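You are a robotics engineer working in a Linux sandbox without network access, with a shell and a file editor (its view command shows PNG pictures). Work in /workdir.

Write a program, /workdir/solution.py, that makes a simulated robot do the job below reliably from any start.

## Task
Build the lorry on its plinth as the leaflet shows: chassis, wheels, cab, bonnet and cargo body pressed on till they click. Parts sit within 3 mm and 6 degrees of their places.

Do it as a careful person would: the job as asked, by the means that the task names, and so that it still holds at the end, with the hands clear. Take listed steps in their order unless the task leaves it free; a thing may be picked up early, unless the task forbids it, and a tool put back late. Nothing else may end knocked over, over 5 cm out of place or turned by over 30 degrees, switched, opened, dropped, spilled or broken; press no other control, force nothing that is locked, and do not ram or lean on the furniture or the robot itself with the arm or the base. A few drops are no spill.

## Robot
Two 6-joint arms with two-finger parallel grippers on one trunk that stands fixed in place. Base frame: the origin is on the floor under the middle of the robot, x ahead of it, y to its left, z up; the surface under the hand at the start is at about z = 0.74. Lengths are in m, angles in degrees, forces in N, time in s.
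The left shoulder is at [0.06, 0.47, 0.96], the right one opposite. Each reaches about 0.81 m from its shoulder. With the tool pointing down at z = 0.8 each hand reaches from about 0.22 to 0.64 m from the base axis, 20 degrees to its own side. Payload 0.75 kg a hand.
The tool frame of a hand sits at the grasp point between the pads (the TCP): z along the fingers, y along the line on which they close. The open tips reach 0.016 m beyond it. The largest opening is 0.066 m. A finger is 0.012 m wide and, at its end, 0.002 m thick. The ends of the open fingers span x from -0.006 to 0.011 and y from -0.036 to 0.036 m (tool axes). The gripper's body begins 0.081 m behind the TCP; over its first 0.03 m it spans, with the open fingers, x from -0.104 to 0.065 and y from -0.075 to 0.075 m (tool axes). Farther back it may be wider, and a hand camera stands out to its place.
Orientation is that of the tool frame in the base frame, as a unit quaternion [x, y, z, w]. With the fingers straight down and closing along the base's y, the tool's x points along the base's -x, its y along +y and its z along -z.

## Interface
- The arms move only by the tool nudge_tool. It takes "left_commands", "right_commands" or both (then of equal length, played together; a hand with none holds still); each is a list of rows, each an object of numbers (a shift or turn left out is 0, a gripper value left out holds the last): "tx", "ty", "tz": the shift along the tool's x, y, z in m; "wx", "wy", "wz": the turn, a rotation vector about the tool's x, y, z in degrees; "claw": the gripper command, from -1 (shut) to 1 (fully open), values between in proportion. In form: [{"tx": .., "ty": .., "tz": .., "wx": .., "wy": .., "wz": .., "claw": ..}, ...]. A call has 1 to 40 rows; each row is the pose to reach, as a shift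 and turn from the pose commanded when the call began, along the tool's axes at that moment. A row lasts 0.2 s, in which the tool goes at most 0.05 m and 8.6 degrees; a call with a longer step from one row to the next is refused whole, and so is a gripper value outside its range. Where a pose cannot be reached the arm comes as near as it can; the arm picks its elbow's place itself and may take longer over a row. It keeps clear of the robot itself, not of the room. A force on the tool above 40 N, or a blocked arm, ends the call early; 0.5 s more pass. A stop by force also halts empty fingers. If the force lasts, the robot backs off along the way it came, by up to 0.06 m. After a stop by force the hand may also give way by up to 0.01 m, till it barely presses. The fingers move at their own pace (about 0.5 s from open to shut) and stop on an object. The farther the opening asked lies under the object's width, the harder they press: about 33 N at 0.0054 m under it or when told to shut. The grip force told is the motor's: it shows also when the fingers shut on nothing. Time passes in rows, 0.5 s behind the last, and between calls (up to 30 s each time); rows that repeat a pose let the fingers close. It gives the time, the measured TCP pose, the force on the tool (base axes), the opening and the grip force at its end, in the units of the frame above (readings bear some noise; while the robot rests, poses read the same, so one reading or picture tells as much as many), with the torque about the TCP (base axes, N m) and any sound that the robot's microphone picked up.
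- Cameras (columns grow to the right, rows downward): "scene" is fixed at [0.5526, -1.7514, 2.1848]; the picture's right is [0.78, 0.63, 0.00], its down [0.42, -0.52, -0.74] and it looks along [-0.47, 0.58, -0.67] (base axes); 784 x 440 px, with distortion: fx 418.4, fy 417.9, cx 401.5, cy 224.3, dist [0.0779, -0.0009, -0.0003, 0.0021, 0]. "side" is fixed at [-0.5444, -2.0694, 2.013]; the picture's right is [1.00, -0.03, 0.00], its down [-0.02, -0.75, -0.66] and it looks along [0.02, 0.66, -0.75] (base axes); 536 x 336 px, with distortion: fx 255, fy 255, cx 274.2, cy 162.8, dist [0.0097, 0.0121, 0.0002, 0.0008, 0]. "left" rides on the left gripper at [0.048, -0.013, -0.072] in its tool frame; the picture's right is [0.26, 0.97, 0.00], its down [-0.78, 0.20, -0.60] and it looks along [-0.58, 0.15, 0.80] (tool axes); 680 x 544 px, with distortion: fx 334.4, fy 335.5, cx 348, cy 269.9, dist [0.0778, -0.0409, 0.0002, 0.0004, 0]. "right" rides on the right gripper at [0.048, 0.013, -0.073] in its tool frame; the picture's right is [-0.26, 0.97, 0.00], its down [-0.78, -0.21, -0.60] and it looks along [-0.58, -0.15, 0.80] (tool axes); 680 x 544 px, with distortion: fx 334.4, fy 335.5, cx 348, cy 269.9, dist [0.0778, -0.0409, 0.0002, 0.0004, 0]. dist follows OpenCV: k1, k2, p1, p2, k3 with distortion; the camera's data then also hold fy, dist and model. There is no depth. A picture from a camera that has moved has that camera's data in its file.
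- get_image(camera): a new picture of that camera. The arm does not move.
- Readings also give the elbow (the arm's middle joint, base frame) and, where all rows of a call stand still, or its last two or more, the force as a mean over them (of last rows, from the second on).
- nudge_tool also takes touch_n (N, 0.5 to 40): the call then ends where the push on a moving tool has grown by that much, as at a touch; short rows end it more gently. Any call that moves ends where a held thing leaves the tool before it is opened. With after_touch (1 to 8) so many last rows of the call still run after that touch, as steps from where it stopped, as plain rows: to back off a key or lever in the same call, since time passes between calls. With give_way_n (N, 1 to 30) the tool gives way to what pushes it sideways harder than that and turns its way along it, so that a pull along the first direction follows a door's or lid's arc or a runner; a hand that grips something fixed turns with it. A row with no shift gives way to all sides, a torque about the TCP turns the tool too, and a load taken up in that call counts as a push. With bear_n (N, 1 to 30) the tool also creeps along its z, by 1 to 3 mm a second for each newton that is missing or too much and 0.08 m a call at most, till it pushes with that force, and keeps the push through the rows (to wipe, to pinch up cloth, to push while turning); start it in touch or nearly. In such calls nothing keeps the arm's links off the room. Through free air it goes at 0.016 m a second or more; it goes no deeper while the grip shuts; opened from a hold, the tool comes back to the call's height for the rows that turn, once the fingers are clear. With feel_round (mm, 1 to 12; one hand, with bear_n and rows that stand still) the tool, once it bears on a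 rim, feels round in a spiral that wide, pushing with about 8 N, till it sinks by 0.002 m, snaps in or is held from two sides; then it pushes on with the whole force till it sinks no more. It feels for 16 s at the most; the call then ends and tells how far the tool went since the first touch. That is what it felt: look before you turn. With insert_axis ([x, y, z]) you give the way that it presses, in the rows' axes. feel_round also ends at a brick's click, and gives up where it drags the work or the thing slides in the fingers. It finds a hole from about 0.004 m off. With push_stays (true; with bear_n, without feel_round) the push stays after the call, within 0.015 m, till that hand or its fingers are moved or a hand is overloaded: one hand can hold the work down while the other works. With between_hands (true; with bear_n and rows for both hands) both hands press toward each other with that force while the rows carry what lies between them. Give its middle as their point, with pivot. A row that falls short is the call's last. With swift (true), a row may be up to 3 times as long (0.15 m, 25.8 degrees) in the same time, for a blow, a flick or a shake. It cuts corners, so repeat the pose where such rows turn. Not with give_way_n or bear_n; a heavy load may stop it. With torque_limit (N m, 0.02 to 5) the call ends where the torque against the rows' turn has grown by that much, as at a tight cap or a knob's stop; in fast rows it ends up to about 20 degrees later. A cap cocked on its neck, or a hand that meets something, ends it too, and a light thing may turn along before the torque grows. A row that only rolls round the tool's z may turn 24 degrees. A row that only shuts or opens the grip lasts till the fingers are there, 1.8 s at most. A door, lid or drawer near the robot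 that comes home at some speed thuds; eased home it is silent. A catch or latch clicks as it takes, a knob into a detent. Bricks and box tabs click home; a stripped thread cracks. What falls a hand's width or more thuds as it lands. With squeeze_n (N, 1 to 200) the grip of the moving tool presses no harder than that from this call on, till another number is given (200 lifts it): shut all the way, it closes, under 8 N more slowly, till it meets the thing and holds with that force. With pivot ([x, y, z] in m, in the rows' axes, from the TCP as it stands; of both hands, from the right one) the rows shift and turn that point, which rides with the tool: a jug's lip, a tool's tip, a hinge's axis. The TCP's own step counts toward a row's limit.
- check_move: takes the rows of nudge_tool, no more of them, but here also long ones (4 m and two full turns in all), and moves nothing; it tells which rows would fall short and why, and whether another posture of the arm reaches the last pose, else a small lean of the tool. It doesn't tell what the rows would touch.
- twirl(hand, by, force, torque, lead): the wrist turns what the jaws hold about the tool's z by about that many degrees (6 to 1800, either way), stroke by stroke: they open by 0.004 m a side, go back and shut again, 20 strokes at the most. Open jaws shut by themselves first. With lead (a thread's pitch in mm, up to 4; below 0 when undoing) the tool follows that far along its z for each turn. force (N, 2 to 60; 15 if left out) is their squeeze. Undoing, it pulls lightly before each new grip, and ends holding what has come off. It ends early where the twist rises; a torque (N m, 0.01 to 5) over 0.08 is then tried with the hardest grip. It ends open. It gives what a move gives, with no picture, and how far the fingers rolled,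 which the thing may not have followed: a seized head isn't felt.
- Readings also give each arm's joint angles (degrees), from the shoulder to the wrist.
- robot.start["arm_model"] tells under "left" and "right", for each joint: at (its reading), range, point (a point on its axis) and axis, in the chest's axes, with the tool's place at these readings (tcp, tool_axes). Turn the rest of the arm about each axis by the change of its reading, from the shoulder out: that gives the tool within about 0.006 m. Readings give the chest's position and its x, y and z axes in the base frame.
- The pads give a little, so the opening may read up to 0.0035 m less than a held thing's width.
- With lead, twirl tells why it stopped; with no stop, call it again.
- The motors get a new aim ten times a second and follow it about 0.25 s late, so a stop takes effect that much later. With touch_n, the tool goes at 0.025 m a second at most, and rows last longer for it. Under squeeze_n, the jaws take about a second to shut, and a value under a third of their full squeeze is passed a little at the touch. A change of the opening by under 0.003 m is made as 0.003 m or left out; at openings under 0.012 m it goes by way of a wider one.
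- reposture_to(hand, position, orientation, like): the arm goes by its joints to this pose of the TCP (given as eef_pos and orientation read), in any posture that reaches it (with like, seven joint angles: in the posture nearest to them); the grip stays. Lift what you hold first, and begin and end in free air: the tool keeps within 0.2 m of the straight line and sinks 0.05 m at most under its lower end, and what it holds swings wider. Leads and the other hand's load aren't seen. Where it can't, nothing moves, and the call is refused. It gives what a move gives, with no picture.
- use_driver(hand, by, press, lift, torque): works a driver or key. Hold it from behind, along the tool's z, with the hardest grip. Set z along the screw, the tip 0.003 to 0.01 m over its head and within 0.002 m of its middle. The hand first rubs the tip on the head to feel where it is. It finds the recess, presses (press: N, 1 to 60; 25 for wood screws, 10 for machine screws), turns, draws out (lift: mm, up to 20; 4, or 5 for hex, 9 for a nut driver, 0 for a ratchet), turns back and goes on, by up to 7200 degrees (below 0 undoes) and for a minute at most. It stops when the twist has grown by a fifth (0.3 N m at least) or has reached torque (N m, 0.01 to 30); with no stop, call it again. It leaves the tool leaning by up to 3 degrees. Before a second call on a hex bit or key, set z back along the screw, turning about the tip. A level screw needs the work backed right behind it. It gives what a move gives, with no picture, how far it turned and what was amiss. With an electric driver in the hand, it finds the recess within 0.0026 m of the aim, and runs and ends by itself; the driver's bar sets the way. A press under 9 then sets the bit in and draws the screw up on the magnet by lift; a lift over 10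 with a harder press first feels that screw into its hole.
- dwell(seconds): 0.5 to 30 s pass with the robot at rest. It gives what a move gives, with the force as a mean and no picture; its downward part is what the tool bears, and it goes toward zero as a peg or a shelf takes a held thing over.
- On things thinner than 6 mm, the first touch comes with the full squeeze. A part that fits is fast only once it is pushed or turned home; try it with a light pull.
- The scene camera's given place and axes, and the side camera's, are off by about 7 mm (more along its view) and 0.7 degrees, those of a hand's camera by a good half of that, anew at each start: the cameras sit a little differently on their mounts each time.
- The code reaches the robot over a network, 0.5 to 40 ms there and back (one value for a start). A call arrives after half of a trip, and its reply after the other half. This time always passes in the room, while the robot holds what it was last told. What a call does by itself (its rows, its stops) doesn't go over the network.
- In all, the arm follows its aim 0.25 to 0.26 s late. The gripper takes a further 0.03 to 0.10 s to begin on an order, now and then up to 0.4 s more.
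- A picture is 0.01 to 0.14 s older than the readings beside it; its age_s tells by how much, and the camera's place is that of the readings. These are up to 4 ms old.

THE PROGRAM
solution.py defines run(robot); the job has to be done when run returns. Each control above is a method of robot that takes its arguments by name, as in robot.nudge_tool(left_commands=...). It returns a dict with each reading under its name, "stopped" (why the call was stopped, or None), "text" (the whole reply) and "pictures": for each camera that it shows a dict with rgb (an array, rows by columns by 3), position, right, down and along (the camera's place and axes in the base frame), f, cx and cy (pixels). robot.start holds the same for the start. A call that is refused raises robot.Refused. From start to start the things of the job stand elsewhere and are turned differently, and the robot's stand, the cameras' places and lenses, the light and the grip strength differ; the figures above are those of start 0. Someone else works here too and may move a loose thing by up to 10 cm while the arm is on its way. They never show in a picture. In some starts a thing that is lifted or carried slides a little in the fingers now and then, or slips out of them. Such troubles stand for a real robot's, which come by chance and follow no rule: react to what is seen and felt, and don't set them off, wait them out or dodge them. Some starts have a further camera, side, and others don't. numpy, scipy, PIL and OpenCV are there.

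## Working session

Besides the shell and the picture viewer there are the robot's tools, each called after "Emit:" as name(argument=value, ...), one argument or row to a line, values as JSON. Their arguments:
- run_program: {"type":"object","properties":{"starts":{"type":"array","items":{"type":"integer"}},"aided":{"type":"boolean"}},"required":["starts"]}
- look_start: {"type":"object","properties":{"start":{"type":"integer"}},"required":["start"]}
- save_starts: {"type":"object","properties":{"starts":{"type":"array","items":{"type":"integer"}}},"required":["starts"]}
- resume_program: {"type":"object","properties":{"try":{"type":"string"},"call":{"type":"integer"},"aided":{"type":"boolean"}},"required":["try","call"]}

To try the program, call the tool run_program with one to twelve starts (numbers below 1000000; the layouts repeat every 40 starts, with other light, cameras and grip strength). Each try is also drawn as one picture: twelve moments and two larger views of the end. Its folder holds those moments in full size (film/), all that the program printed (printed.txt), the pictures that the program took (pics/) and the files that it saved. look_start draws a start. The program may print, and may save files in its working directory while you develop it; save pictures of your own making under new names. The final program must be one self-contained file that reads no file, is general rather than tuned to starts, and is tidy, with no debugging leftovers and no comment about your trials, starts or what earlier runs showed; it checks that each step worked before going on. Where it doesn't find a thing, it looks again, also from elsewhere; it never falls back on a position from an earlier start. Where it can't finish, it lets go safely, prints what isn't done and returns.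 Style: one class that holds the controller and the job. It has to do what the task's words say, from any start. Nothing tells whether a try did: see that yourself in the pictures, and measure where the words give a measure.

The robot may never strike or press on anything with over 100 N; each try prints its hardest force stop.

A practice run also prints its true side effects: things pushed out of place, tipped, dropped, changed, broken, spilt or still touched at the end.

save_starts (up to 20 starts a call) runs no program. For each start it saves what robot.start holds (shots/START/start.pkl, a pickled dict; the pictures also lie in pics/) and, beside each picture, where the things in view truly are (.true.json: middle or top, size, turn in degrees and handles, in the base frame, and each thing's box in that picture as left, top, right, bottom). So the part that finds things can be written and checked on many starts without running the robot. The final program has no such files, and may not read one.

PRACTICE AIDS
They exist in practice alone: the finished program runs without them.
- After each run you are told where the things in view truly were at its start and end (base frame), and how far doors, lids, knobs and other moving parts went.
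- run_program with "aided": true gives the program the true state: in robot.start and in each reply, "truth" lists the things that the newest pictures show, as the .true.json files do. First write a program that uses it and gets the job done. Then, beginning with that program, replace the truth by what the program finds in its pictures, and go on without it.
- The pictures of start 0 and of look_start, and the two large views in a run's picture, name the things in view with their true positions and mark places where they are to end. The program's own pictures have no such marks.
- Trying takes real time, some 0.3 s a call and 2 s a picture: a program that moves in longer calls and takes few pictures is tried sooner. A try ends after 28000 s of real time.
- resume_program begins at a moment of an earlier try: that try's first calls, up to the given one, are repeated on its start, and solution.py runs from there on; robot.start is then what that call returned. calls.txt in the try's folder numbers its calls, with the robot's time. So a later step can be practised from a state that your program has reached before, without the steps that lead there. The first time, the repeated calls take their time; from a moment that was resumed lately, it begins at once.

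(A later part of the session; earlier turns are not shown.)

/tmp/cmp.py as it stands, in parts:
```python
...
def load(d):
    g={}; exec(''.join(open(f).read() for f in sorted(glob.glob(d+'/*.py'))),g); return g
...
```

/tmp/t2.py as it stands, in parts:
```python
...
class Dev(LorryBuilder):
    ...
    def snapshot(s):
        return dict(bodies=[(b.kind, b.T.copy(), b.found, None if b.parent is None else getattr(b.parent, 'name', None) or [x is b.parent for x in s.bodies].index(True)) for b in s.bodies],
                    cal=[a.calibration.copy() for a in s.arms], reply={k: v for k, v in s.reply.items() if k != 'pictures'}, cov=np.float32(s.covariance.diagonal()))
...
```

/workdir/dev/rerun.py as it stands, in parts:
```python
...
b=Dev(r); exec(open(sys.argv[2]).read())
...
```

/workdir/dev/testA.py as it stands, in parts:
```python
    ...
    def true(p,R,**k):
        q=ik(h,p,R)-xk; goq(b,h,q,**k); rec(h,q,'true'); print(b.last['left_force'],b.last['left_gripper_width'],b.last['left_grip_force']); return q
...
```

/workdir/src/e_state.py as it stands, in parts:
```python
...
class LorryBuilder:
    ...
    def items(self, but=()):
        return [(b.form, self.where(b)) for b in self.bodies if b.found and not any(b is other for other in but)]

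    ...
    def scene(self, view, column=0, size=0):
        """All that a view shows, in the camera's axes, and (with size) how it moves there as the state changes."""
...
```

```bash
cd /workdir && for s in 40 45 49 55 56 57; do echo == $s; grep -E "SETBACK|: tow|: found|push back|again|heard: (pop|thud)" runs/033_start$s/log.txt | grep -v judge | cut -c1-170; grep result runs/033_start$s/log.txt | awk '{printf "%s:%s%s%s%s ", $2,$5,$6,$7,$8}'; echo; done
```

```text
== 40
  693 4 wheel: tow left 0.5 [-105.7   -3.7    0.2] [0.  0.  2.8]
  752 4 wheel: found [ 7.5  3.7 -0.3] [ 0.  -0.  -0.7]
 1808 11 seat: SETBACK RuntimeError('the seat does not go down') 
 2141 11 seat: SETBACK RuntimeError('the seat does not go down') 
 2693 14 tank: SETBACK RuntimeError('the tank has caught on something') 
 3388 end: push back left [[-1.5, -1.6, -1.4], [inf, inf, inf]] [96.7 -1.4 -0. ] [-0.  -0.  -1.2]
 3456 end: found [-2.3 -0.8 -0. ] [-0.  -0.  -0.7]
0:[0.60.60.5]score 1:[0.0.20.4]score 2:[0.91.40.7]score 3:[0.2-0.20.6] 4:[0.41.10.5]score 5:[0.70.52.3]score 6:[0.20.70.7]score 7:[0.10.60.3]score 8:[0.30.30.2]score 9:[0.40.40.4]score 10:[0.4-0.82.6] 11:[0.9-0.62.2] 12:[1.7-0.81.4] 13:[0.7-0.50.4] 14:[0.20.10.9]score 15:[0.30.20.4]score 16:[0.61.20.9]score 17:[0.61.11.3]score 18:[0.21.40.4]score 19:[0.30.30.6]score 
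== 45
  766 7 cab: SETBACK RuntimeError('the cab is not where it was') 
0:[0.20.20.6]score 1:[0.30.10.1]score 2:[0.20.30.2]score 3:[0.3-0.0.1] 4:[0.30.40.8]score 5:[0.40.31.6]score 6:[0.60.51.5]score 7:[0.20.40.3]score 8:[0.30.0.5]score 9:[0.50.30.4]score 10:[0.0.1.9]score 11:[0.40.62.1]score 12:[0.5-0.20.8] 13:[0.4-0.50.3] 14:[0.10.22.] 15:[0.30.50.4]score 16:[0.71.31.4]score 17:[0.21.20.4]score 18:[0.31.40.6]score 19:[0.30.30.3]score 
== 49
  550 4 wheel: tow left 0.3 [-30.3  -0.1   0.1] [ 0.  -0.   1.5]
  608 4 wheel: found [-2.2  0.6 -0.1] [-0.  0. -1.]
  882 7 cab: SETBACK RuntimeError('stopped in row 5 (left hand): the held thing left the tool; the commanded pose is now the measured one') 
 1658 13 roof: SETBACK RuntimeError('the roof is not where it was') 
  #1373 nudge_ l n40 [ -13.7 -387.5 -298.3] F[-1.5  0.3 -1.7] w0.0 g26 head pan, tilt: [16.2, 58.8] | heard: thud | stopped in row 13 (left hand): the held thing left the
 1815 14 tank: SETBACK RuntimeError('stopped in row 13 (left hand): the held thing left the tool; the commanded pose is now the measured one') 
 2052 14 tank: SETBACK RuntimeError('the tank sits badly in the fingers') 
 2074 14 tank: SETBACK RuntimeError('the tank sits badly in the fingers') 
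 2679 end: push back left [[-1.2, -0.0, 1.0], [0.4, 1.1, 1.9]] [30.3 -0.2  0. ] [-0. -0. -1.]
 2739 end: found [-4.2 -1.1 -0. ] [-0.  -0.   0.4]
0:[0.30.30.7]score 1:[0.70.10.2]score 2:[0.6-0.30.4] 3:[0.10.10.5]score 4:[0.2-0.10.8] 5:[0.30.42.1]score 6:[0.20.41.] 7:[0.20.40.2]score 8:[0.40.20.4]score 9:[0.10.11.] 10:[0.4-0.72.7] 11:[0.4-0.51.9] 12:[0.9-0.31.6] 13:[0.7-0.50.6] 14:[0.3-0.11.5] 15:[0.30.30.4]score 16:[0.51.0.9]score 17:[0.31.40.5]score 18:[0.21.50.3]score 19:[0.30.0.7]score 
== 55
  258 1 wheel: tow left 1.2 [-87.8   8.2  -0.1] [-0.  -0.  -5.6]
  314 1 wheel: found [ 0.6  3.  -0. ] [0.  0.  2.5]
  663 4 wheel: tow left 0.5 [-29.4  19.6  -0. ] [-0.   0.  -2.6]
  715 4 wheel: found [-1.1  2.7 -0. ] [ 0.  -0.   1.7]
  964 7 cab: tow left 0.3 [-14.9  -2.5  -0. ] [-0.1  0.   2.4]
 1012 7 cab: found [-2.8  0.3 -0. ] [ 0.1 -0.  -1.7]
 1568 11 seat: SETBACK RuntimeError('the seat sits badly in the fingers') 
 2517 end: push back left [[-0.7, 0.4, 1.4], [0.4, 1.1, 1.9]] [133.8 -14.4  -0. ] [ 0.  -0.   2.5]
 2586 end: found [-0.9  7.2 -0.1] [-0.  -0.   0.1]
0:[0.50.50.8]score 1:[0.70.81.2]score 2:[0.30.41.6]score 3:[0.80.20.8]score 4:[0.70.81.6]score 5:[0.60.52.8]score 6:[0.50.81.6]score 7:[0.10.50.2]score 8:[0.0.30.3]score 9:[0.30.50.3]score 10:[0.20.72.3]score 11:[0.7-1.1.8] 12:[0.8-0.53.7] 13:[0.6-0.40.2] 14:[0.10.22.1]score 15:[0.20.60.7]score 16:[0.41.0.6]score 17:[0.60.91.2]score 18:[0.10.30.6]score 19:[0.30.50.7]score 
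== 56
  184 1 wheel: tow left 1.1 [-109.1    1.2   -0. ] [-0.  -0.  -0.3]
  243 1 wheel: found [ 6.   2.1 -0.1] [0. 0. 1.]
  675 4 wheel: tow left 0.4 [-35.4  19.6   0. ] [-0.1 -0.  -0.5]
  728 4 wheel: found [ 1.4  2.5 -0.1] [ 0.1 -0.   0.4]
 2503 end: push back left [[-1.5, -1.6, -1.4], [inf, inf, 0.1]] [136.6 -17.9   0. ] [ 0.   0.  -0.1]
 2568 end: found [-2.2 14.1  0. ] [-0.  -0.  -0.7]
0:[0.40.70.4]score 1:[0.80.71.4]score 2:[0.71.0.6]score 3:[0.50.20.6]score 4:[0.51.10.7]score 5:[0.60.62.2]score 6:[0.30.80.5]score 7:[0.30.90.3]score 8:[0.30.30.2]score 9:[0.20.20.5]score 10:[0.51.12.] 11:[0.30.40.8]score 12:[0.5-0.40.3] 13:[0.6-0.50.6] 14:[0.40.32.7]score 15:[0.4-0.0.4] 16:[0.31.10.6]score 17:[0.21.11.] 18:[0.1.40.5]score 19:[0.30.10.3]score 
== 57
  134 0 chassis: SETBACK RuntimeError('the chassis is not where it was') 
  632 4 wheel: tow left 1.4 [-74.4  36.2   0.1] [0.1 0.  3.1]
  687 4 wheel: found [ 4.7  3.1 -0.2] [-0.1 -0.  -1.5]
 2337 end: push back left [[-1.6, -1.3, -0.1], [-1.2, -1.0, 0.1]] [65.4 -9.6  0. ] [-0.  0. -2.]
 2396 end: found [-1.9  5.2 -0. ] [-0. -0.  1.]
0:[0.30.20.9]score 1:[0.20.10.4]score 2:[0.70.30.4]score 3:[0.60.80.3]score 4:[0.80.10.8]score 5:[0.90.52.4]score 6:[0.30.70.6]score 7:[0.40.50.5]score 8:[0.20.50.6]score 9:[0.4-0.20.4] 10:[0.4-0.62.6] 11:[0.5-0.1.8] 12:[0.7-0.40.7] 13:[0.4-0.60.2] 14:[0.20.20.8]score 15:[0.20.60.7]score 16:[0.51.0.6]score 17:[1.0.61.3]score 18:[0.21.30.7]score 19:[0.4-0.0.9] 
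```

```bash
cd /workdir && awk '/3 wheel: crept/,/ 783 3 wheel/' runs/033_start43/log.txt | cut -c1-200; cat > /tmp/hookp.py <<'EOF'
orig=b.best_poke
import copy
def bp(arms,points,normal):
    r=orig(arms,points,normal)
    print(b.robot.t,b.tag,'poke',[a.name for a in arms],len(points),'->',None if r is None else (r[0].name,r[1][:3,3]*1e3,r[1][:3,2]*10),flush=True)
    if r is None or b.tag.startswith('3'):
        pickle.dump((b.snapshot(),[a.name for a in arms],points,normal),open('/tmp/poke_%s_%d.pkl'%(sys.argv[1],b.robot.t),'wb'))
    if b.robot.t>int(os.environ['TEND']): raise SystemExit
    return r
b.best_poke=bp
EOF
(TEND=760 dev/py rerun.py 033_start43 /tmp/hookp.py > /tmp/o43 2>&1 & TEND=860 dev/py rerun.py 033_start48 /tmp/hookp.py > /tmp/o48 2>&1; wait); cat /tmp/o43 /tmp/o48
```

```text
  665 3 wheel: crept [0.3 0.2 1.5] [-0.1 -0.2 -0.3]
  #418 nudge_ l n2 [0. 0. 0.] F[0.4 1.  0.2] w0.0 g21 
  #419 nudge_ l n26 [-77.4 214.3 134.5] F[ 2.  -1.9  0.3] w0.0 g22 
  look [79] tool [-1.1 -0.1 -1.4] plinth [-0.1  0.  -0. ] left:0.74/110 righ:0.70/166 plin:0.58/742 roof:0.79/143
  #422 nudge_ l n5 [ 1.8 14.1 30.6] F[-3.7  2.6  0. ] w0.0 g21 
  #423 nudge_ l n3 [-0.3 -0.1 -0.3] F[-0.1  0.6  1.3] w0.0 g22 
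  look [80] tool [ 0.2  0.1 -0.3] plinth [-0. -0. -0.] left:0.72/57 righ:0.64/160 plin:0.58/628 roof:0.78/149
  #426 nudge_ l n3 [0.1 1.5 3.7] F[ 1.4 -1.6 -0.5] w0.0 g21 
  #427 nudge_ l n3 [ 6.1 18.9 18.9] F[ 5.8 -5.4 10.3] w0.0 g22 
  #428 nudge_ l n3 [-0.7  3.6  5.1] F[ 2.2 -1.7 16.4] w0.0 g22 
  #429 nudge_ l n3 [0.1 5.4 4.9] F[ 2.4 -3.7 18.9] w0.0 g22 
  #430 nudge_ l n3 [2.3 1.7 4.1] F[-0.8 -0.7 21.6] w0.0 g21 
  #431 nudge_ r n3 [-13.2   4.1  -5.6] F[ -0.9 -11.4  -0.2] w51.9 g28 
  #432 nudge_ r n3 [1.  3.8 8.2] F[ -0.6 -18.    6.7] w51.9 g28 
  #433 nudge_ r n3 [-4.4  3.5 -1.3] F[ -0.8 -20.2   2.4] w51.9 g28 
  #434 nudge_ r n3 [-0.8  4.3  7.8] F[  1.9 -24.4   9.5] w51.9 g28 
  #435 nudge_ r n3 [-7.3  2.3 -5.3] F[  0.1 -20.9   1.1] w51.9 g28 
  #436 nudge_ r n2 [ 13.6 -16.5  -7.9] F[-1.5 -6.5 -0.6] w51.9 g28 
  look [81] tool [ 0.  -0.3  0.6] plinth [ 0.4  2.8 -0.7] hand [ 0.7  0.1 -0.7  0.2  1.   0.1] left:0.51/102 plin:0.46/826 whee:0.41/209 whee:0.45/648 radi:0.27/75 cab:0.51/159 bonn:0.34/293 stee:0.32
  #439 nudge_ r n2 [0. 0. 0.] F[0.7 0.1 0.2] w64.1 g0 
  #440 nudge_ r n6 [  1.2  -2.5 -44.4] F[ 2.4  0.6 -0.6] w64.1 g0 
  look [82] tool [-0.1  0.2 -0. ] plinth [-0.1 -0.  -0. ] left:0.65/162 plin:0.50/1528 whee:0.50/511 radi:0.27/73 cab:0.54/332 bonn:0.39/255 stee:0.45/105 seat:0.50/74 seat:0.37/67 carg:0.63/89
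  #443 nudge_ l n4 [ -6.7 -27.2 -33.5] F[-3.   3.   2.4] w0.0 g22 
  #444 nudge_ l n3 [ 0.1 -1.9 -5.5] F[-2.   1.  -0.9] w0.0 g22 
  #445 nudge_ l n10 [  1.1  -1.  -40.8] F[-0.8  0.9 -0.7] w0.0 g22 
  #446 nudge_ l n20 [  58.6  325.7 -324.5] F[0.1 0.5 0.2] w0.0 g21 
  #447 nudge_ r n22 [ 383.1   50.  -325. ] F[ 0.8 -0.3  1.2] w64.1 g0 
  #448 nudge_ l n2 [0. 0. 0.] F[0.6 0.4 0.2] w0.0 g22 
  #449 nudge_ l n22 [  70.9 -441.2  165.7] F[-0.8  3.8 -0.4] w0.0 g22 
  look [83] tool [-1.4  0.1  0.7] plinth [-0.  -0.1 -0.1] plin:0.65/1176
  #452 nudge_ l n5 [ 3.4  1.7 30. ] F[ 0.3 -0.3  0.1] w0.0 g22 
  #453 nudge_ l n3 [-0.3  0.  -0.1] F[ 0.4 -1.5 -0.6] w0.0 g22 
  #454 nudge_ l n3 [ 0.2 -0.   0.2] F[ 0.8 -0.9  0.7] w0.0 g22 
  look [84] tool [-0.3  0.1  0.5] plinth [-0.1 -0.  -0.1] plin:0.61/1063
  #457 nudge_ l n3 [0.4 0.  3.5] F[0.  0.5 0.2] w0.0 g22 
  #458 nudge_ l n3 [10.8 -3.7 17.4] F[ 0.9 -1.8 16.1] w0.0 g22 
  #459 nudge_ l n3 [ 1.4 -0.   4.4] F[ 1.1 -1.7 18.6] w0.0 g22 
  #460 nudge_ l n3 [1.2 0.5 2.9] F[-2.3  0.7 20.7] w0.0 g21 
  #461 nudge_ l n3 [ 1.5 -4.9  3.6] F[ 1.6 -1.4 21.5] w0.0 g22 
  752 3 wheel: SETBACK RuntimeError('no way to press') 
    at attempt><lambda>>fit>confirm>press_home>poke>fail
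  #462 nudge_ l n3 [-12.7   6.9 -27.4] F[-0.9  2.7  0. ] w0.0 g22 
  #463 nudge_ l n10 [ -2.9  -2.3 -45.5] F[ 1.1  0.6 -0.7] w0.0 g22 
  #464 nudge_ l n22 [ 419.    62.5 -204.6] F[ 0.9 -1.   0. ] w0.0 g22 
  #465 nudge_ l n2 [0. 0. 0.] F[0.4 0.1 0.2] w0.0 g22 
  #466 nudge_ l n22 [  70.5 -440.8  165.8] F[ 1.3 -1.3  1.5] w0.0 g22 
  look [85] tool [-0.8  0.1  0.9] plinth [-0. -0. -0.] plin:0.65/1160
  #469 nudge_ l n5 [ 3.2  1.4 30.1] F[0. 1. 0.] w0.0 g22 
  look [86] tool [-0.8  0.5  0.2] plinth [-0. -0. -0.] plin:0.61/1066
  #472 nudge_ l n3 [ 0.2 -0.   3.7] F[-0.5  0.9 -0.4] w0.0 g21 
  #473 nudge_ l n3 [10.5 -2.8 16.9] F[ 1.1 -3.5 15.2] w0.0 g22 
  #474 nudge_ l n3 [-0.3 -0.8  3.7] F[-0.8  0.9 19.7] w0.0 g22 
  #475 nudge_ l n3 [ 2.5 -1.8  3.3] F[ 1.5 -0.3 15. ] w0.0 g21 
  #476 nudge_ l n3 [3.7 2.1 4.2] F[-0.3 -2.  24.4] w0.0 g21 
  783 3 wheel: SETBACK RuntimeError('no way to press') 
Setback: stopped in row 4 (left hand): the held thing left the tool; the commanded pose is now the measured one
408.1 1 wheel poke ['right'] 11 -> ('right', array([458.7,  43.3, 811.4]), array([ 1.1,  6.3, -7.7]))
408.1 1 wheel poke ['right'] 11 -> ('right', array([458.7,  43.3, 811.4]), array([ 1.1,  6.3, -7.7]))
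536.1 2 wheel poke ['right'] 11 -> ('right', array([307.4,  43.8, 813.3]), array([ 0.6,  3.4, -9.4]))
536.1 2 wheel poke ['right'] 11 -> ('right', array([307.4,  43.8, 813.3]), array([ 0.6,  3.4, -9.4]))
664.6 3 wheel poke ['left'] 11 -> ('left', array([458.9,  56.3, 813.4]), array([ 0.6, -3.4, -9.4]))
664.6 3 wheel poke ['left'] 11 -> ('left', array([458.9,  56.3, 813.4]), array([ 0.6, -3.4, -9.4]))
728.4 3 wheel poke ['left'] 11 -> ('left', array([258.2,  46.1, 813.7]), array([  0.,   0., -10.]))
751.9 3 wheel poke ['right'] 1 -> None
Setback: no way to press
761.9 3 wheel poke ['left'] 11 -> ('left', array([258.1,  46.2, 813.7]), array([  0.,   0., -10.]))
250.4 1 wheel poke ['right'] 11 -> ('right', array([509.3,  48.9, 814.6]), array([ 1.3,  7.5, -6.4]))
250.4 1 wheel poke ['right'] 11 -> ('right', array([509.3,  48.9, 814.6]), array([ 1.3,  7.5, -6.4]))
355.6 2 wheel poke ['right'] 11 -> ('right', array([415.4,  47.3, 812.4]), array([ 3.8,  3.2, -8.7]))
355.6 2 wheel poke ['right'] 11 -> ('right', array([415.4,  47.3, 812.4]), array([ 3.8,  3.2, -8.7]))
409.0 2 wheel poke ['right'] 11 -> ('right', array([506.4,  46.1, 811.6]), array([ 3.2,  5.6, -7.7]))
429.1 2 wheel poke ['left'] 1 -> ('left', array([566.3, 120.9, 787.8]), array([ 1.1, -6.3, -7.7]))
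468.0 2 wheel poke ['right'] 11 -> ('right', array([505.9,  46. , 811.6]), array([ 3.2,  5.6, -7.7]))
488.3 2 wheel poke ['left'] 1 -> ('left', array([566.4, 120.6, 787.3]), array([ 1.1, -6.3, -7.7]))
Setback: the wheel is not seated
588.6 2 wheel poke ['right'] 11 -> ('right', array([412.9,  52.4, 813.2]), array([ 1.7,  3. , -9.4]))
588.6 2 wheel poke ['right'] 11 -> ('right', array([412.9,  52.4, 813.2]), array([ 1.7,  3. , -9.4]))
645.0 2 wheel poke ['right'] 11 -> ('right', array([506.6,  45.7, 811.5]), array([ 3.2,  5.6, -7.7]))
667.9 2 wheel poke ['left'] 1 -> ('left', array([566.6, 119.9, 787.4]), array([ 1.1, -6.3, -7.7]))
771.9 3 wheel poke ['left'] 11 -> ('left', array([510. ,  59.3, 812.3]), array([ 0.9, -4.9, -8.7]))
771.9 3 wheel poke ['left'] 11 -> ('left', array([510. ,  59.3, 812.3]), array([ 0.9, -4.9, -8.7]))
836.0 3 wheel poke ['left'] 11 -> ('left', array([366.3,  49.7, 814.8]), array([ 0.3, -1.7, -9.8]))
857.1 3 wheel poke ['right'] 1 -> None
Setback: no way to press
866.4 3 wheel poke ['left'] 11 -> ('left', array([366. ,  49.8, 814.8]), array([ 0.3, -1.7, -9.8]))
```

```bash
cd /workdir && awk '/2 wheel: crept/,/ 857 3 wheel/' runs/033_start48/log.txt | grep -E "nudge_ [lr] n3|wheel:|look" | grep -vE "F\[ *-?[0-4]\.[0-9]? +-?[0-4]\.[0-9]? +-?[0-4]\.[0-9]? *\]" | cut -c1-130
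```

```text
  356 2 wheel: crept [ 1.  -0.   1.4] [0.2 0.2 0.1]
  look [51] tool [ 1.2  0.4 -0.7] plinth [-0.1  0.2 -0.1] left:0.79/93 righ:0.39/119 plin:0.59/1347 whee:0.50/121 carg:0.58/175
  look [52] tool [ 0.4 -0.2  0.1] plinth [-0.1 -0.  -0. ] left:0.78/134 righ:0.56/78 plin:0.50/1182 whee:0.44/145 carg:0.46/93
  #241 nudge_ r n3 [ -0.3 -23.7  17.4] F[ 2.3  4.  10.5] w0.0 g26 
  #242 nudge_ r n3 [ 0.9 -6.2  5.2] F[ 1.8  2.7 17.6] w0.0 g25 
  #243 nudge_ r n3 [ 0.1 -4.9  4.2] F[ 3.4  2.5 14.8] w0.0 g26 
  #244 nudge_ r n3 [-3.1 -5.2  5.2] F[ 1.4  2.3 18.7] w0.0 g26 
  #245 nudge_ l n3 [17.8  6.9 -1.6] F[-1.1 10.4  1.2] w51.8 g33 
  #246 nudge_ l n3 [ 5.8 11.8  9.4] F[-1.4 16.1  7.8] w51.8 g33 
  #247 nudge_ l n3 [8.9 5.8 0.5] F[-2.1 21.   7.5] w51.8 g33 
  #248 nudge_ l n3 [8.6 7.7 1.9] F[-1.6 23.4  8.6] w51.8 g32 
  #249 nudge_ l n3 [9.9 7.2 1.1] F[-2.8 26.4  8.7] w51.8 g33 
  look [53] tool [ 0.2 -0.1 -0.4] plinth [ 0.1 -1.1 -0. ] hand [-0.  -0.  -0.5 -0.1  0.1  0.1] left:0.71/225 plin:0.59/444 whee:0.
  look [54] tool [-0.3 -0.3  0.1] plinth [ 0.2  0.3 -0.1] left:0.73/240 plin:0.60/950 whee:0.63/328 cab:0.72/315 stee:0.63/77
  look [55] tool [ 0.2  0.6 -0.3] plinth [-0.1  0.  -0. ] left:0.79/181 righ:0.58/98 plin:0.62/845 whee:0.53/260 roof:0.33/43 carg
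  look [56] tool [ 0.4  0.1 -0.4] plinth [ 0. -0. -0.] left:0.78/155 righ:0.56/61 plin:0.61/838 whee:0.52/310
  #271 nudge_ r n3 [ -6.7 -28.1  17. ] F[3.8 4.8 9.8] w0.0 g26 
  #272 nudge_ r n3 [-1.2 -8.2  5.6] F[ 2.7  3.5 14.8] w0.0 g26 
  #273 nudge_ r n3 [-1.2 -8.8  5.8] F[ 2.2  2.1 19.7] w0.0 g26 
  #274 nudge_ r n3 [-1.9 -5.5  3.6] F[ 2.8  4.2 21.1] w0.0 g26 
  look [57] tool [-0.5  0.6  0.4] plinth [-0.   0.1  0. ] left:0.68/79 righ:0.51/141 plin:0.53/1202 whee:0.49/403 drum:0.27/204
  look [58] tool [ 0.1  0.  -0. ] plinth [-0.  0.  0.] left:0.60/61 plin:0.48/1138 whee:0.49/510 drum:0.31/50
  #283 nudge_ l n3 [ 0.2 16.7 12.9] F[-2.8  9.8  0.3] w0.0 g26 
  #284 nudge_ l n3 [-6.6 12.6 13.8] F[ 0.7 15.   2.8] w0.0 g26 
  #285 nudge_ l n3 [1.6 7.5 4.9] F[ 1.9 19.   3.3] w0.0 g26 
  look [59] tool [ 0.3  0.1 -0.5] plinth [-0.3 -0.1 -0.4] left:0.62/86 righ:0.52/122 plin:0.51/1289 whee:0.49/459 drum:0.29/198
  look [60] tool [ 0.   0.4 -0.4] plinth [ 0.1 -0.   0.1] left:0.79/176 righ:0.58/96 plin:0.61/838 whee:0.51/262 roof:0.35/41 carg
  look [61] tool [ 0.2 -0.2 -0.1] plinth [0.  0.1 0. ] left:0.77/156 righ:0.54/59 plin:0.58/836 whee:0.47/304
  #305 nudge_ r n3 [ -5.7 -28.4  17.1] F[3.3 3.9 9.4] w0.0 g26 
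  #306 nudge_ r n3 [-1.8 -9.1  5.9] F[ 1.5  2.9 16. ] w0.0 g26 
  #307 nudge_ r n3 [ 0.6 -8.5  5.5] F[ 2.7  2.4 18.5] w0.0 g26 
  #308 nudge_ r n3 [-2.7 -6.2  3.9] F[ 5.5  5.  21.3] w0.0 g26 
  look [62] tool [-0.4  0.5  0.1] plinth [-0. -0. -0.] left:0.67/75 righ:0.50/140 plin:0.52/1192 whee:0.51/392 drum:0.27/202
  look [63] tool [ 0.4 -0.1 -0.1] plinth [-0.1 -0.  -0. ] left:0.60/60 plin:0.46/1129 whee:0.46/514 drum:0.32/44
  #318 nudge_ l n3 [ 0.4 16.2 13.3] F[-0.9  9.2  1.5] w0.0 g26 
  #319 nudge_ l n3 [-3.4 11.2 11.9] F[-1.2 15.7  3.3] w0.0 g25 
  #320 nudge_ l n3 [0.  9.  5.9] F[ 1.6 17.4  3.1] w0.0 g26 
  #321 nudge_ l n3 [ 3.  10.   6.6] F[-0.5 21.3  3.9] w0.0 g25 
  look [64] tool [ 0.7  0.3 -0.5] plinth [-0.2 -0.2 -0.1] left:0.63/83 righ:0.53/128 plin:0.53/1289 whee:0.51/470 drum:0.26/205
  524 2 wheel: result [0.9 1.5 2.1] score 0.51 click False 
  524 2 wheel: SETBACK RuntimeError('the wheel is not seated') 
  532 2 wheel: plan left 1.2 regrasp False hands 0 [ 9.7 -0.   7.9] [-149.7   -0.   100. ]
  look [65] tool [1.  0.6 0.1] plinth [0.  0.2 0.1] left:0.64/259 plin:0.59/959 whee:0.57/339 cab:0.81/149
  look [66] tool [-0.4  0.  -0. ] plinth [0.  0.1 0. ] left:0.74/265 plin:0.60/858 whee:0.63/327
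  look [67] tool [ 0.5 -0.   0. ] plinth [0.  0.1 0. ] left:0.72/279 plin:0.57/856 whee:0.60/333
  look [68] tool [-0.5 -0.   0.4] plinth [-0.   0.4  0.1] hand [-0.4 -0.1  0.3  0.  -0.2  0. ] left:0.74/208 plin:0.53/363 chas:0.
  look [69, 70] tool [ 0.5 -0.3 -0.3] plinth [ 0.3 -0.5 -0.1] hand [-0.  -0.   0.1  0.  -0.   0. ] left:0.74/395 righ:0.47/72 plin
  look [71, 72] tool [ 0.1  0.1 -0. ] plinth [ 0.  -0.1  0.1] hand [-0.  -0.   0.   0.  -0.1 -0. ] left:0.73/402 righ:0.44/69 plin
  568 2 wheel: before [ 0.2  0.1 15.8] [-0.3  0.  -0.1]
  look [73, 74] tool [ 0.5  0.2 -0.1] plinth [-0.  -0.1  0.1] hand [-0.1 -0.  -0.1  0.   0.2  0. ] left:0.72/412 righ:0.46/69 plin
  589 2 wheel: crept [-1.1  0.1  1.5] [-0.1 -0.   0.2]
  look [75] tool [-0.1 -0.4 -0.1] plinth [ 0. -0. -0.] left:0.71/194 plin:0.61/916 bonn:0.60/223 stee:0.55/70 seat:0.58/116 seat:0
  look [76] tool [-0.2  0.3  0.2] plinth [-0. -0.  0.] left:0.69/213 plin:0.56/904 cab:0.68/81 bonn:0.59/183 stee:0.50/136 seat:0.
  #402 nudge_ r n3 [-3.3 18.8 22.7] F[ 0.6  0.1 12.5] w0.0 g26 
  #403 nudge_ r n3 [0.4 5.5 6.1] F[ 2.   2.6 18.3] w0.0 g26 
  #404 nudge_ r n3 [-0.   3.3  4.3] F[ 2.   4.  19.2] w0.0 g26 
  #405 nudge_ r n3 [-2.5  2.3  4.1] F[-0.5 -2.5 17. ] w0.0 g26 
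  #406 nudge_ l n3 [14.2  5.9  1.2] F[-4.5 12.2  0.9] w51.8 g33 
  #407 nudge_ l n3 [ 1.6 16.6 12.7] F[ 2.3 14.4  9. ] w51.8 g33 
  #408 nudge_ l n3 [10.7  0.6 -1.1] F[-3.5 21.4  7. ] w51.8 g33 
  #409 nudge_ l n3 [7.4 9.9 4.3] F[ 1.4 21.9  7.3] w51.8 g32 
  #410 nudge_ l n3 [11.5  3.4  0.7] F[-1.9 25.4  7.9] w51.5 g32 
  look [77] tool [-0.2 -0.1 -0.1] plinth [ 0.3 -0.5  0. ] hand [-0.1 -0.1 -0.4 -0.   0.7  0.2] left:0.71/224 plin:0.55/509 whee:0.
  look [78] tool [-0.2 -0.3 -0.1] plinth [-0.1  0.2 -0.1] left:0.72/258 plin:0.60/911 whee:0.58/302 cab:0.82/153
  look [79] tool [-0.1  0.2 -0.2] plinth [-0.4 -0.1 -0. ] left:0.78/182 righ:0.59/97 plin:0.61/845 whee:0.49/256 roof:0.46/43 carg
  look [80] tool [ 0.  -0.5 -0.2] plinth [ 0.  0. -0.] left:0.78/156 righ:0.55/60 plin:0.61/842 whee:0.51/307
  #434 nudge_ r n3 [ -5.7 -28.2  17.3] F[3.8 4.3 9. ] w0.0 g25 
  #435 nudge_ r n3 [-2.3 -9.   5.9] F[ 1.6  2.4 15.6] w0.0 g26 
  #436 nudge_ r n3 [-0.7 -8.8  5.6] F[ 4.2  5.2 17.6] w0.0 g26 
  #437 nudge_ r n3 [-1.2 -5.8  4.1] F[ 4.1  4.  23.1] w0.0 g26 
  look [81] tool [-0.3  0.2  0.5] plinth [0. 0. 0.] left:0.68/75 righ:0.49/136 plin:0.53/1199 whee:0.50/402 drum:0.26/204
  look [82] tool [ 0.1 -0.   0. ] plinth [-0.  0.  0.] left:0.64/60 plin:0.46/1128 whee:0.45/510 drum:0.31/45
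  #450 nudge_ l n3 [ 0.5 16.6 13.7] F[1.  9.4 0.5] w0.0 g24 
  #451 nudge_ l n3 [-3.6  8.3 10.7] F[-2.4 13.9  3. ] w0.0 g24 
  #452 nudge_ l n3 [ 0.2 12.7  7.9] F[ 4.4 15.7  2.7] w0.0 g23 
  #453 nudge_ l n3 [5.5 8.5 5.2] F[-4.7 24.2  4.8] w0.0 g23 heard: snap
  look [83] tool [ 0.2  0.4 -0.4] plinth [-0.2 -0.4 -0.3] left:0.64/76 righ:0.51/140 plin:0.53/1202 whee:0.51/418 drum:0.27/201
  707 2 wheel: result [0.3 0.3 2.2] score 0.51 click True 
  707 3 wheel: plan right 1.2 regrasp False hands 0 [-8.6  0.   9.1] [  0. 120.   0.]
  look [84] tool [-1.3  0.2 -0.1] plinth [ 0.1  0.  -0. ] righ:0.60/361 whee:0.50/352 whee:0.40/342 whee:0.64/417
  look [85] tool [-0.2 -0.1  0.3] plinth [ 0.  0. -0.] righ:0.68/276 whee:0.50/349 whee:0.41/195 whee:0.62/493
  look [86] tool [-0.1  0.4  0.1] plinth [ 0.  0. -0.] righ:0.77/233 whee:0.55/326 whee:0.35/128 whee:0.57/529
  look [87] tool [-0.4 -0.2  0.4] plinth [ 0.5 -0.2  0.3] hand [-0.  -0.  -0.3 -0.1  0.1  0.1] righ:0.60/126 plin:0.62/519 whee:0.
  look [88, 89] tool [ 0.5  0.3 -0.1] plinth [-0.2  0.6  0.1] hand [ 0.2  0.  -0.5 -0.1 -0.4  0. ] left:0.72/170 righ:0.63/403 pli
  look [90, 91] tool [-0.2  0.  -0.1] plinth [ 0.1 -0.   0. ] hand [ 0.   0.  -0.1 -0.  -0.  -0. ] left:0.73/170 righ:0.63/388 pli
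  751 3 wheel: before [ 0.   0.5 15.8] [-0.1  0.1  0.1]
  look [92, 93] tool [ 0.3 -0.3 -0.2] plinth [ 0.   0.1 -0.1] hand [ 0.1 -0.  -0.1  0.   0.3 -0. ] left:0.77/171 righ:0.68/417 pli
  772 3 wheel: crept [-0.3  0.3  1.1] [-0.1  0.3 -0.2]
  look [94] tool [0.4 0.5 0.1] plinth [-0.  0.  0.] left:0.67/68 righ:0.59/158 plin:0.57/982 whee:0.42/275 carg:0.56/87 drum:0.52/
  look [95] tool [-0.   0.1  0.3] plinth [ 0.  0. -0.] left:0.65/50 righ:0.52/126 plin:0.50/906 whee:0.35/122 carg:0.54/98 drum:0.
  #532 nudge_ l n3 [-19.7   5.7  17.8] F[ 2.9 -1.  14.3] w0.0 g23 
  #533 nudge_ l n3 [-6.6 -2.8  2.6] F[ 0.2 -2.2 13.7] w0.0 g23 
  #534 nudge_ l n3 [-5.4  6.2  7.9] F[ 4.7 -3.7 19.3] w0.0 g23 
  #535 nudge_ l n3 [-3.4 -1.8  2.5] F[ 2.1 -2.8 21.1] w0.0 g23 
  #536 nudge_ r n3 [15.3 -3.1 -5.4] F[ -4.9 -13.1   3.3] w52.1 g33 
  #537 nudge_ r n3 [-1.8 -8.1 11.1] F[  1.3 -15.9   7.7] w52.1 g33 
  #538 nudge_ r n3 [ 3.3 -1.2  1.1] F[ -1.2 -20.7   7.1] w52.1 g33 
  #539 nudge_ r n3 [ 2.6 -4.4  4.3] F[  1.2 -24.    9. ] w52.1 g33 
  #540 nudge_ r n3 [ 4.  -1.8  0.4] F[  0.1 -24.7   3.8] w52.1 g34 
  #541 nudge_ r n3 [-14.8  17.3 -19. ] F[-0.5 -6.5  4. ] w52.1 g33 
  look [96] tool [-0.5  0.1  0.3] plinth [-0.   0.4 -0.2] hand [-0.  -0.   0.1 -0.  -0.2  0.1] righ:0.66/153 plin:0.53/743 whee:0.
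  look [97] tool [ 0.1  0.1 -0.4] plinth [ 0.1 -0.3 -0.1] righ:0.64/155 plin:0.61/1070 whee:0.52/391 carg:0.61/659
  look [98] tool [-0.8 -0.1  0.3] plinth [-0.2  0.  -0. ] righ:0.63/83 plin:0.60/1261 whee:0.60/66
  look [99] tool [ 0.1 -0.1  0.1] plinth [-0.1 -0.  -0. ] righ:0.59/41 plin:0.52/956
  #562 nudge_ l n3 [11.6 -3.7 17.6] F[ 2.7 -2.9  8.7] w0.0 g23 
  #563 nudge_ l n3 [2.9 0.9 5.2] F[ 0.7 -0.8 19.2] w0.0 g23 
  #564 nudge_ l n3 [ 2.  -0.2  3.2] F[ 0.4 -1.7 20.8] w0.0 g23 
  #565 nudge_ l n3 [ 0.7 -1.7  2.8] F[-0.5  0.4 21.8] w0.0 g23 
  857 3 wheel: SETBACK RuntimeError('no way to press') 
```

```bash
cd /workdir && for d in runs/033_start* runs/030_start*; do echo -n "$d: "; awk '/: (plan|crept)/{tag=$2} /heard: snap/{match($0,/F\[[^]]*\]/); s=substr($0,RSTART+2,RLENGTH-3); split(s,a," "); f=(tag>=1&&tag<=4)?a[2]:a[3]; w=($0~/w0\.0/)?"t":""; printf "%s:%d%s ", tag, (f<0?-f:f), w}' $d/log.txt; echo; done
```

```text
runs/033_start40: 0:19 1:21 2:20t 3:21 4:20 7:19 8:22 15:16t 
runs/033_start43: 0:20 1:19 2:23 
runs/033_start45: 0:18 1:21 2:28 3:13 4:16 7:21 8:16 15:21t 
runs/033_start48: 0:16 1:21 2:24t 
runs/033_start49: 0:25 1:23 2:24 3:27 4:27 7:24 8:18 15:23t 
runs/033_start55: 0:18 1:25 2:16 3:19 4:17 7:18 8:20 15:22t 18:10 
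runs/033_start56: 0:27 1:24 2:26t 3:25 4:18 7:24t 8:25 15:14t 
runs/033_start57: 0:25 1:26 2:22 3:24 4:25 7:21 8:21 15:24t 
runs/030_start41: 0:24 1:17 2:22 3:17 4:17 7:23 8:22 
runs/030_start42: 0:18 1:18 2:19 3:21 4:25 7:20 8:17 
runs/030_start44: 0:22t 1:25 2:25 3:17 4:7 7:21 8:16 
runs/030_start47: 0:16 1:7 2:20 3:24 4:19 7:21 8:20 15:18t 
runs/030_start52: 0:15 
runs/030_start54: 0:21 1:19 2:23t 3:15 4:13 7:17 8:18 
runs/030_start59: 0:21 1:24 2:21 3:17 4:15 7:21 8:16 15:21t 
runs/030_start69: 0:21 1:23 2:18t 3:24 4:19 7:25 8:12 15:21t 
```

```bash
cd /workdir && awk '/18 wheel: before/,/19 tailgate: plan/' runs/033_start55/log.txt | cut -c1-260; echo; awk '/18 wheel: before/,/19 tailgate: plan/' runs/033_start56/log.txt | cut -c1-260; ls /workdir /workdir/dev | head -100
```

```text
 2392 18 wheel: before [-0.2  0.5 17.2] [ 0.1 -0.2 -0.2]
  #1847 nudge_ l n1 [1.1 0.4 2.1] F[-3.5  2.1 10.3] w51.4 g32 head pan, tilt: [11.0, 55.2] | heard: snap
  creep e13 n23 (left/aside/press) 17.0/0.6/0 15.4/1.0/0 15.1/0.7/1 13.7/0.7/0 12.6/0.5/0 12.0/0.4/1 11.9/0.3/0 11.7/0.4/1 11.6/0.3/1 11.4/0.3/1 11.3/0.3/2 11.2/0.4/2 7.3/0.2/0 5.4/0.1/0 4.5/0.1/0 2.9/0.3/0 2.2/0.3/0 1.9/0.2/1 1.6/0.4/0 1.6/0.5/2 1.5/0.5/3 1.5
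 2414 18 wheel: search wheel from 0.44 [0. 0. 0.] [0. 0. 0.]
  look [323, 324] tool [-0.  -0.1 -0.2] plinth [ 0.1 -0.3  0. ] hand [-0.  -0.   0.3  0.  -0.7  0.1] left:0.71/233 plin:0.53/1769 whee:0.44/695
 2414 18 wheel: crept [ 0.1 -0.1 -0.1] [ 0.3 -0.9 -0.1]
  #1852 nudge_ l n2 [0. 0. 0.] F[ 1.4 -2.3  1.3] w58.3 g0 head pan, tilt: [11.0, 55.2]
  #1853 nudge_ l n6 [ -5.9  -2.5 -52.6] F[ 0.3 -0.1 -0.2] w58.3 g0 head pan, tilt: [11.0, 55.2]
  look [325, 326] tool [-0.1 -0.3  0.5] plinth [-0.1  0.2  0. ] left:0.74/264 righ:0.56/127 plin:0.57/2971 whee:0.56/772
 2421 18 wheel: result [0.1 0.3 0.6] score 0.56 click False 
 2421 19 tailgate: plan right 5.4 regrasp False hands 0 [ 0.  25.9 30. ] [100.8 100.8 -41.8]

 2366 18 wheel: before [-0.3  0.2 17.4] [-0.5  0.1  0.2]
        truth: est-true rel. plinth [205.5 -40.   59.3] tilt 90 (plinth [1.7 0.9 0.5])
  creep e13 n23 (left/aside/press) 17.1/0.5/0 16.0/0.3/0 16.1/0.4/1 14.4/0.6/0 14.3/0.8/0 14.1/0.8/0 13.9/0.7/1 12.1/0.4/0 11.2/0.1/0 11.0/0.5/1 9.6/0.1/0 9.1/0.3/1 8.3/0.2/0 5.4/0.2/0 3.5/0.3/0 2.8/0.3/-0 1.7/0.5/0 1.3/0.4/1 0.8/0.6/0 0.8/0.6/1 0.8/0.7/2 0.7/
  look [337, 338] tool [-0.  -0.  -0.2] plinth [-0.   0.1 -0. ] hand [ 0.  -0.   0.1 -0.2 -0.1  0.1] left:0.75/183 righ:0.69/116 plin:0.58/2280 stee:0.20/76 wind:0.40/56 drum:0.29/98 whee:0.46/660
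 2388 18 wheel: crept [-0.5  0.4  0.9] [-0.7  0.5  0.4]
        truth: est-true rel. plinth [205.7 -40.3  42.8] tilt 90 (plinth [1.6 1.  0.5])
  #1817 nudge_ l n2 [0. 0. 0.] F[-2.   1.8  0.6] w60.0 g0 
  #1818 nudge_ l n6 [ -3.8  -0.6 -52.3] F[ 1.1 -1.9 -0.1] w60.0 g0 
  look [339, 340] tool [-0.6  0.1  0.2] plinth [-0. -0.  0.] left:0.74/244 righ:0.68/180 plin:0.61/3515 stee:0.18/76 wind:0.43/57 whee:0.57/848
 2393 18 wheel: result [0.  1.4 0.5] score 0.57 click False 
        truth: est-true rel. plinth [205.2 -39.9  43.3] tilt 90 (plinth [1.6 0.9 0.5])
 2393 19 tailgate: plan right 5.8 regrasp False hands 1 [ 0.  -9.1 27.6] [-110.4 -110.4  -29.6]
/workdir:
__pycache__
dev
pics
runs
shots
solution.py
src
start0

/workdir/dev:
an1.py
an10.py
an2.py
an3.py
an4.py
an5.py
an6.py
an7.py
an8.py
an9.py
ba.py
bak
band.py
base0.py
build.py
cache
cam.py
chk_find.py
chk_plan.py
descent.py
dims.py
drumfit.py
drumfit2.py
drumfit3.py
drumfit4.py
dry.py
e10.py
e8.py
e9.py
ed.py
edge2.py
edge_stats.py
eng.py
f16.py
fake.py
final.py
fitcal.py
fric.py
grip0.py
grip1.py
harness.py
heights.py
jt.py
kin.py
lg.sh
m0.py
masks5.pkl
mk.sh
models.py
mount.py
mount2.py
ov.py
params.json
plot.py
pushtest.py
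py
q10.py
q11.py
q12.py
q13.py
q14.py
q15.py
q16.py
q9.py
replay.py
rerun.py
resid.py
seatgap.py
sep.py
servo.py
sheet.py
show.py
sm.sh
snap.py
state5.pkl
stiff.py
t_exp.py
t_id.py
t_job.py
t_noise.py
t_servo.py
t_settle.py
t_survey.py
testA.py
tone_stats.py
truth.py
up.py
zoom.py
```

```bash
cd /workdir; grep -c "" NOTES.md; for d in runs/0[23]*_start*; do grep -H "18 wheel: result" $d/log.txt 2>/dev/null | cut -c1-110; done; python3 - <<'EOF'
import json,glob
t=json.load(open(glob.glob('/workdir/shots/0/pics/*scene.true.json')[0] if glob.glob('/workdir/shots/0/pics/*scene.true.json') else glob.glob('/workdir/shots/0/*/*.true.json')[0]))
t=t if isinstance(t,list) else t.get('things',t)
for x in t: print({k:v for k,v in x.items() if k not in('box',)})
EOF
```

```text
48
runs/024_start9/log.txt:  809 18 wheel: result [0.2 1.4 0.6] score 0.53 click False 
runs/025_start1/log.txt:  410 18 wheel: result [0.2 1.7 0.4] score 0.49 click False 
runs/027_start0/log.txt: 2518 18 wheel: result [0.2 1.3 0.4] score 0.48 click False 
runs/027_start2/log.txt: 2575 18 wheel: result [0.1 1.5 0.7] score 0.46 click False 
runs/027_start3/log.txt: 2279 18 wheel: result [0.1 1.7 0.2] score 0.48 click False 
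runs/028_start51/log.txt: 3612 18 wheel: result [0.6 1.6 0.4] score 0.44 click False 
runs/028_start67/log.txt: 2290 18 wheel: result [0.1 1.6 0.7] score 0.51 click False 
runs/028_start76/log.txt: 3212 18 wheel: result [0.1 1.4 0.6] score 0.47 click False 
runs/030_start47/log.txt: 2883 18 wheel: result [0.3 1.4 0.5] score 0.58 click False 
runs/030_start69/log.txt: 3058 18 wheel: result [0.3 1.3 0.3] score 0.61 click False 
runs/033_start40/log.txt: 3265 18 wheel: result [0.2 1.4 0.4] score 0.57 click False 
runs/033_start45/log.txt: 2140 18 wheel: result [0.3 1.4 0.6] score 0.59 click False 
runs/033_start49/log.txt: 2597 18 wheel: result [0.2 1.5 0.3] score 0.59 click False 
runs/033_start55/log.txt: 2421 18 wheel: result [0.1 0.3 0.6] score 0.56 click False 
runs/033_start56/log.txt: 2393 18 wheel: result [0.  1.4 0.5] score 0.57 click False 
runs/033_start57/log.txt: 2260 18 wheel: result [0.2 1.3 0.7] score 0.58 click False 
{'name': 'slate plinth', 'centre': [0.505, 0.102, 0.768], 'size': [0.144, 0.31, 0.057], 'yaw': -92.0, 'tilt': 0, 'foot_top_z': [0.74, 0.797]}
{'name': 'lorry engine', 'centre': [0.388, 0.367, 0.765], 'size': [0.026, 0.044, 0.035], 'yaw': -90.0, 'tilt': 0, 'foot_top_z': [0.748, 0.783]}
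{'name': 'lorry radiator', 'centre': [0.382, 0.437, 0.77], 'size': [0.044, 0.012, 0.044], 'yaw': -90.0, 'tilt': 0, 'foot_top_z': [0.748, 0.792]}
{'name': 'lorry seat', 'centre': [0.558, 0.507, 0.77], 'size': [0.026, 0.024, 0.044], 'yaw': -90.0, 'tilt': 0, 'foot_top_z': [0.748, 0.792]}
{'name': 'lorry seat', 'centre': [0.558, 0.445, 0.77], 'size': [0.026, 0.024, 0.044], 'yaw': -90.0, 'tilt': 0, 'foot_top_z': [0.748, 0.792]}
{'name': 'steering column', 'centre': [0.471, 0.552, 0.759], 'size': [0.023, 0.023, 0.039], 'yaw': -15.0, 'tilt': 0, 'foot_top_z': [0.74, 0.779]}
{'name': 'lorry windscreen', 'centre': [0.635, -0.176, 0.767], 'size': [0.084, 0.004, 0.038], 'yaw': -85.0, 'tilt': 0, 'foot_top_z': [0.748, 0.786]}
{'name': 'cab roof', 'centre': [0.602, -0.057, 0.756], 'size': [0.092, 0.058, 0.016], 'yaw': -85.0, 'tilt': 0, 'foot_top_z': [0.748, 0.764]}
{'name': 'lorry fuel tank', 'centre': [0.632, 0.493, 0.763], 'size': [0.056, 0.02, 0.031], 'yaw': -90.0, 'tilt': 0, 'foot_top_z': [0.748, 0.779]}
{'name': 'oil drum', 'centre': [0.504, -0.059, 0.769], 'size': [0.028, 0.028, 0.042], 'yaw': -134.0, 'tilt': 0, 'foot_top_z': [0.748, 0.79]}
{'name': 'oil drum', 'centre': [0.339, -0.225, 0.769], 'size': [0.028, 0.028, 0.042], 'yaw': -103.0, 'tilt': 0, 'foot_top_z': [0.748, 0.79]}
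{'name': 'tailgate', 'centre': [0.593, -0.18, 0.761], 'size': [0.092, 0.004, 0.026], 'yaw': -85.0, 'tilt': 0, 'foot_top_z': [0.748, 0.774]}
{'name': 'lorry chassis', 'centre': [0.508, 0.267, 0.764], 'size': [0.088, 0.288, 0.032], 'yaw': -90.0, 'tilt': 0, 'foot_top_z': [0.748, 0.78]}
{'name': 'lorry cab', 'centre': [0.628, 0.385, 0.787], 'size': [0.092, 0.06, 0.079], 'yaw': -90.0, 'tilt': 0, 'foot_top_z': [0.748, 0.827]}
{'name': 'lorry bonnet', 'centre': [0.477, 0.401, 0.773], 'size': [0.104, 0.07, 0.05], 'yaw': -90.0, 'tilt': 0, 'foot_top_z': [0.748, 0.798]}
{'name': 'cargo body', 'centre': [0.397, -0.078, 0.772], 'size': [0.1, 0.12, 0.048], 'yaw': -85.0, 'tilt': 0, 'foot_top_z': [0.748, 0.796]}
```

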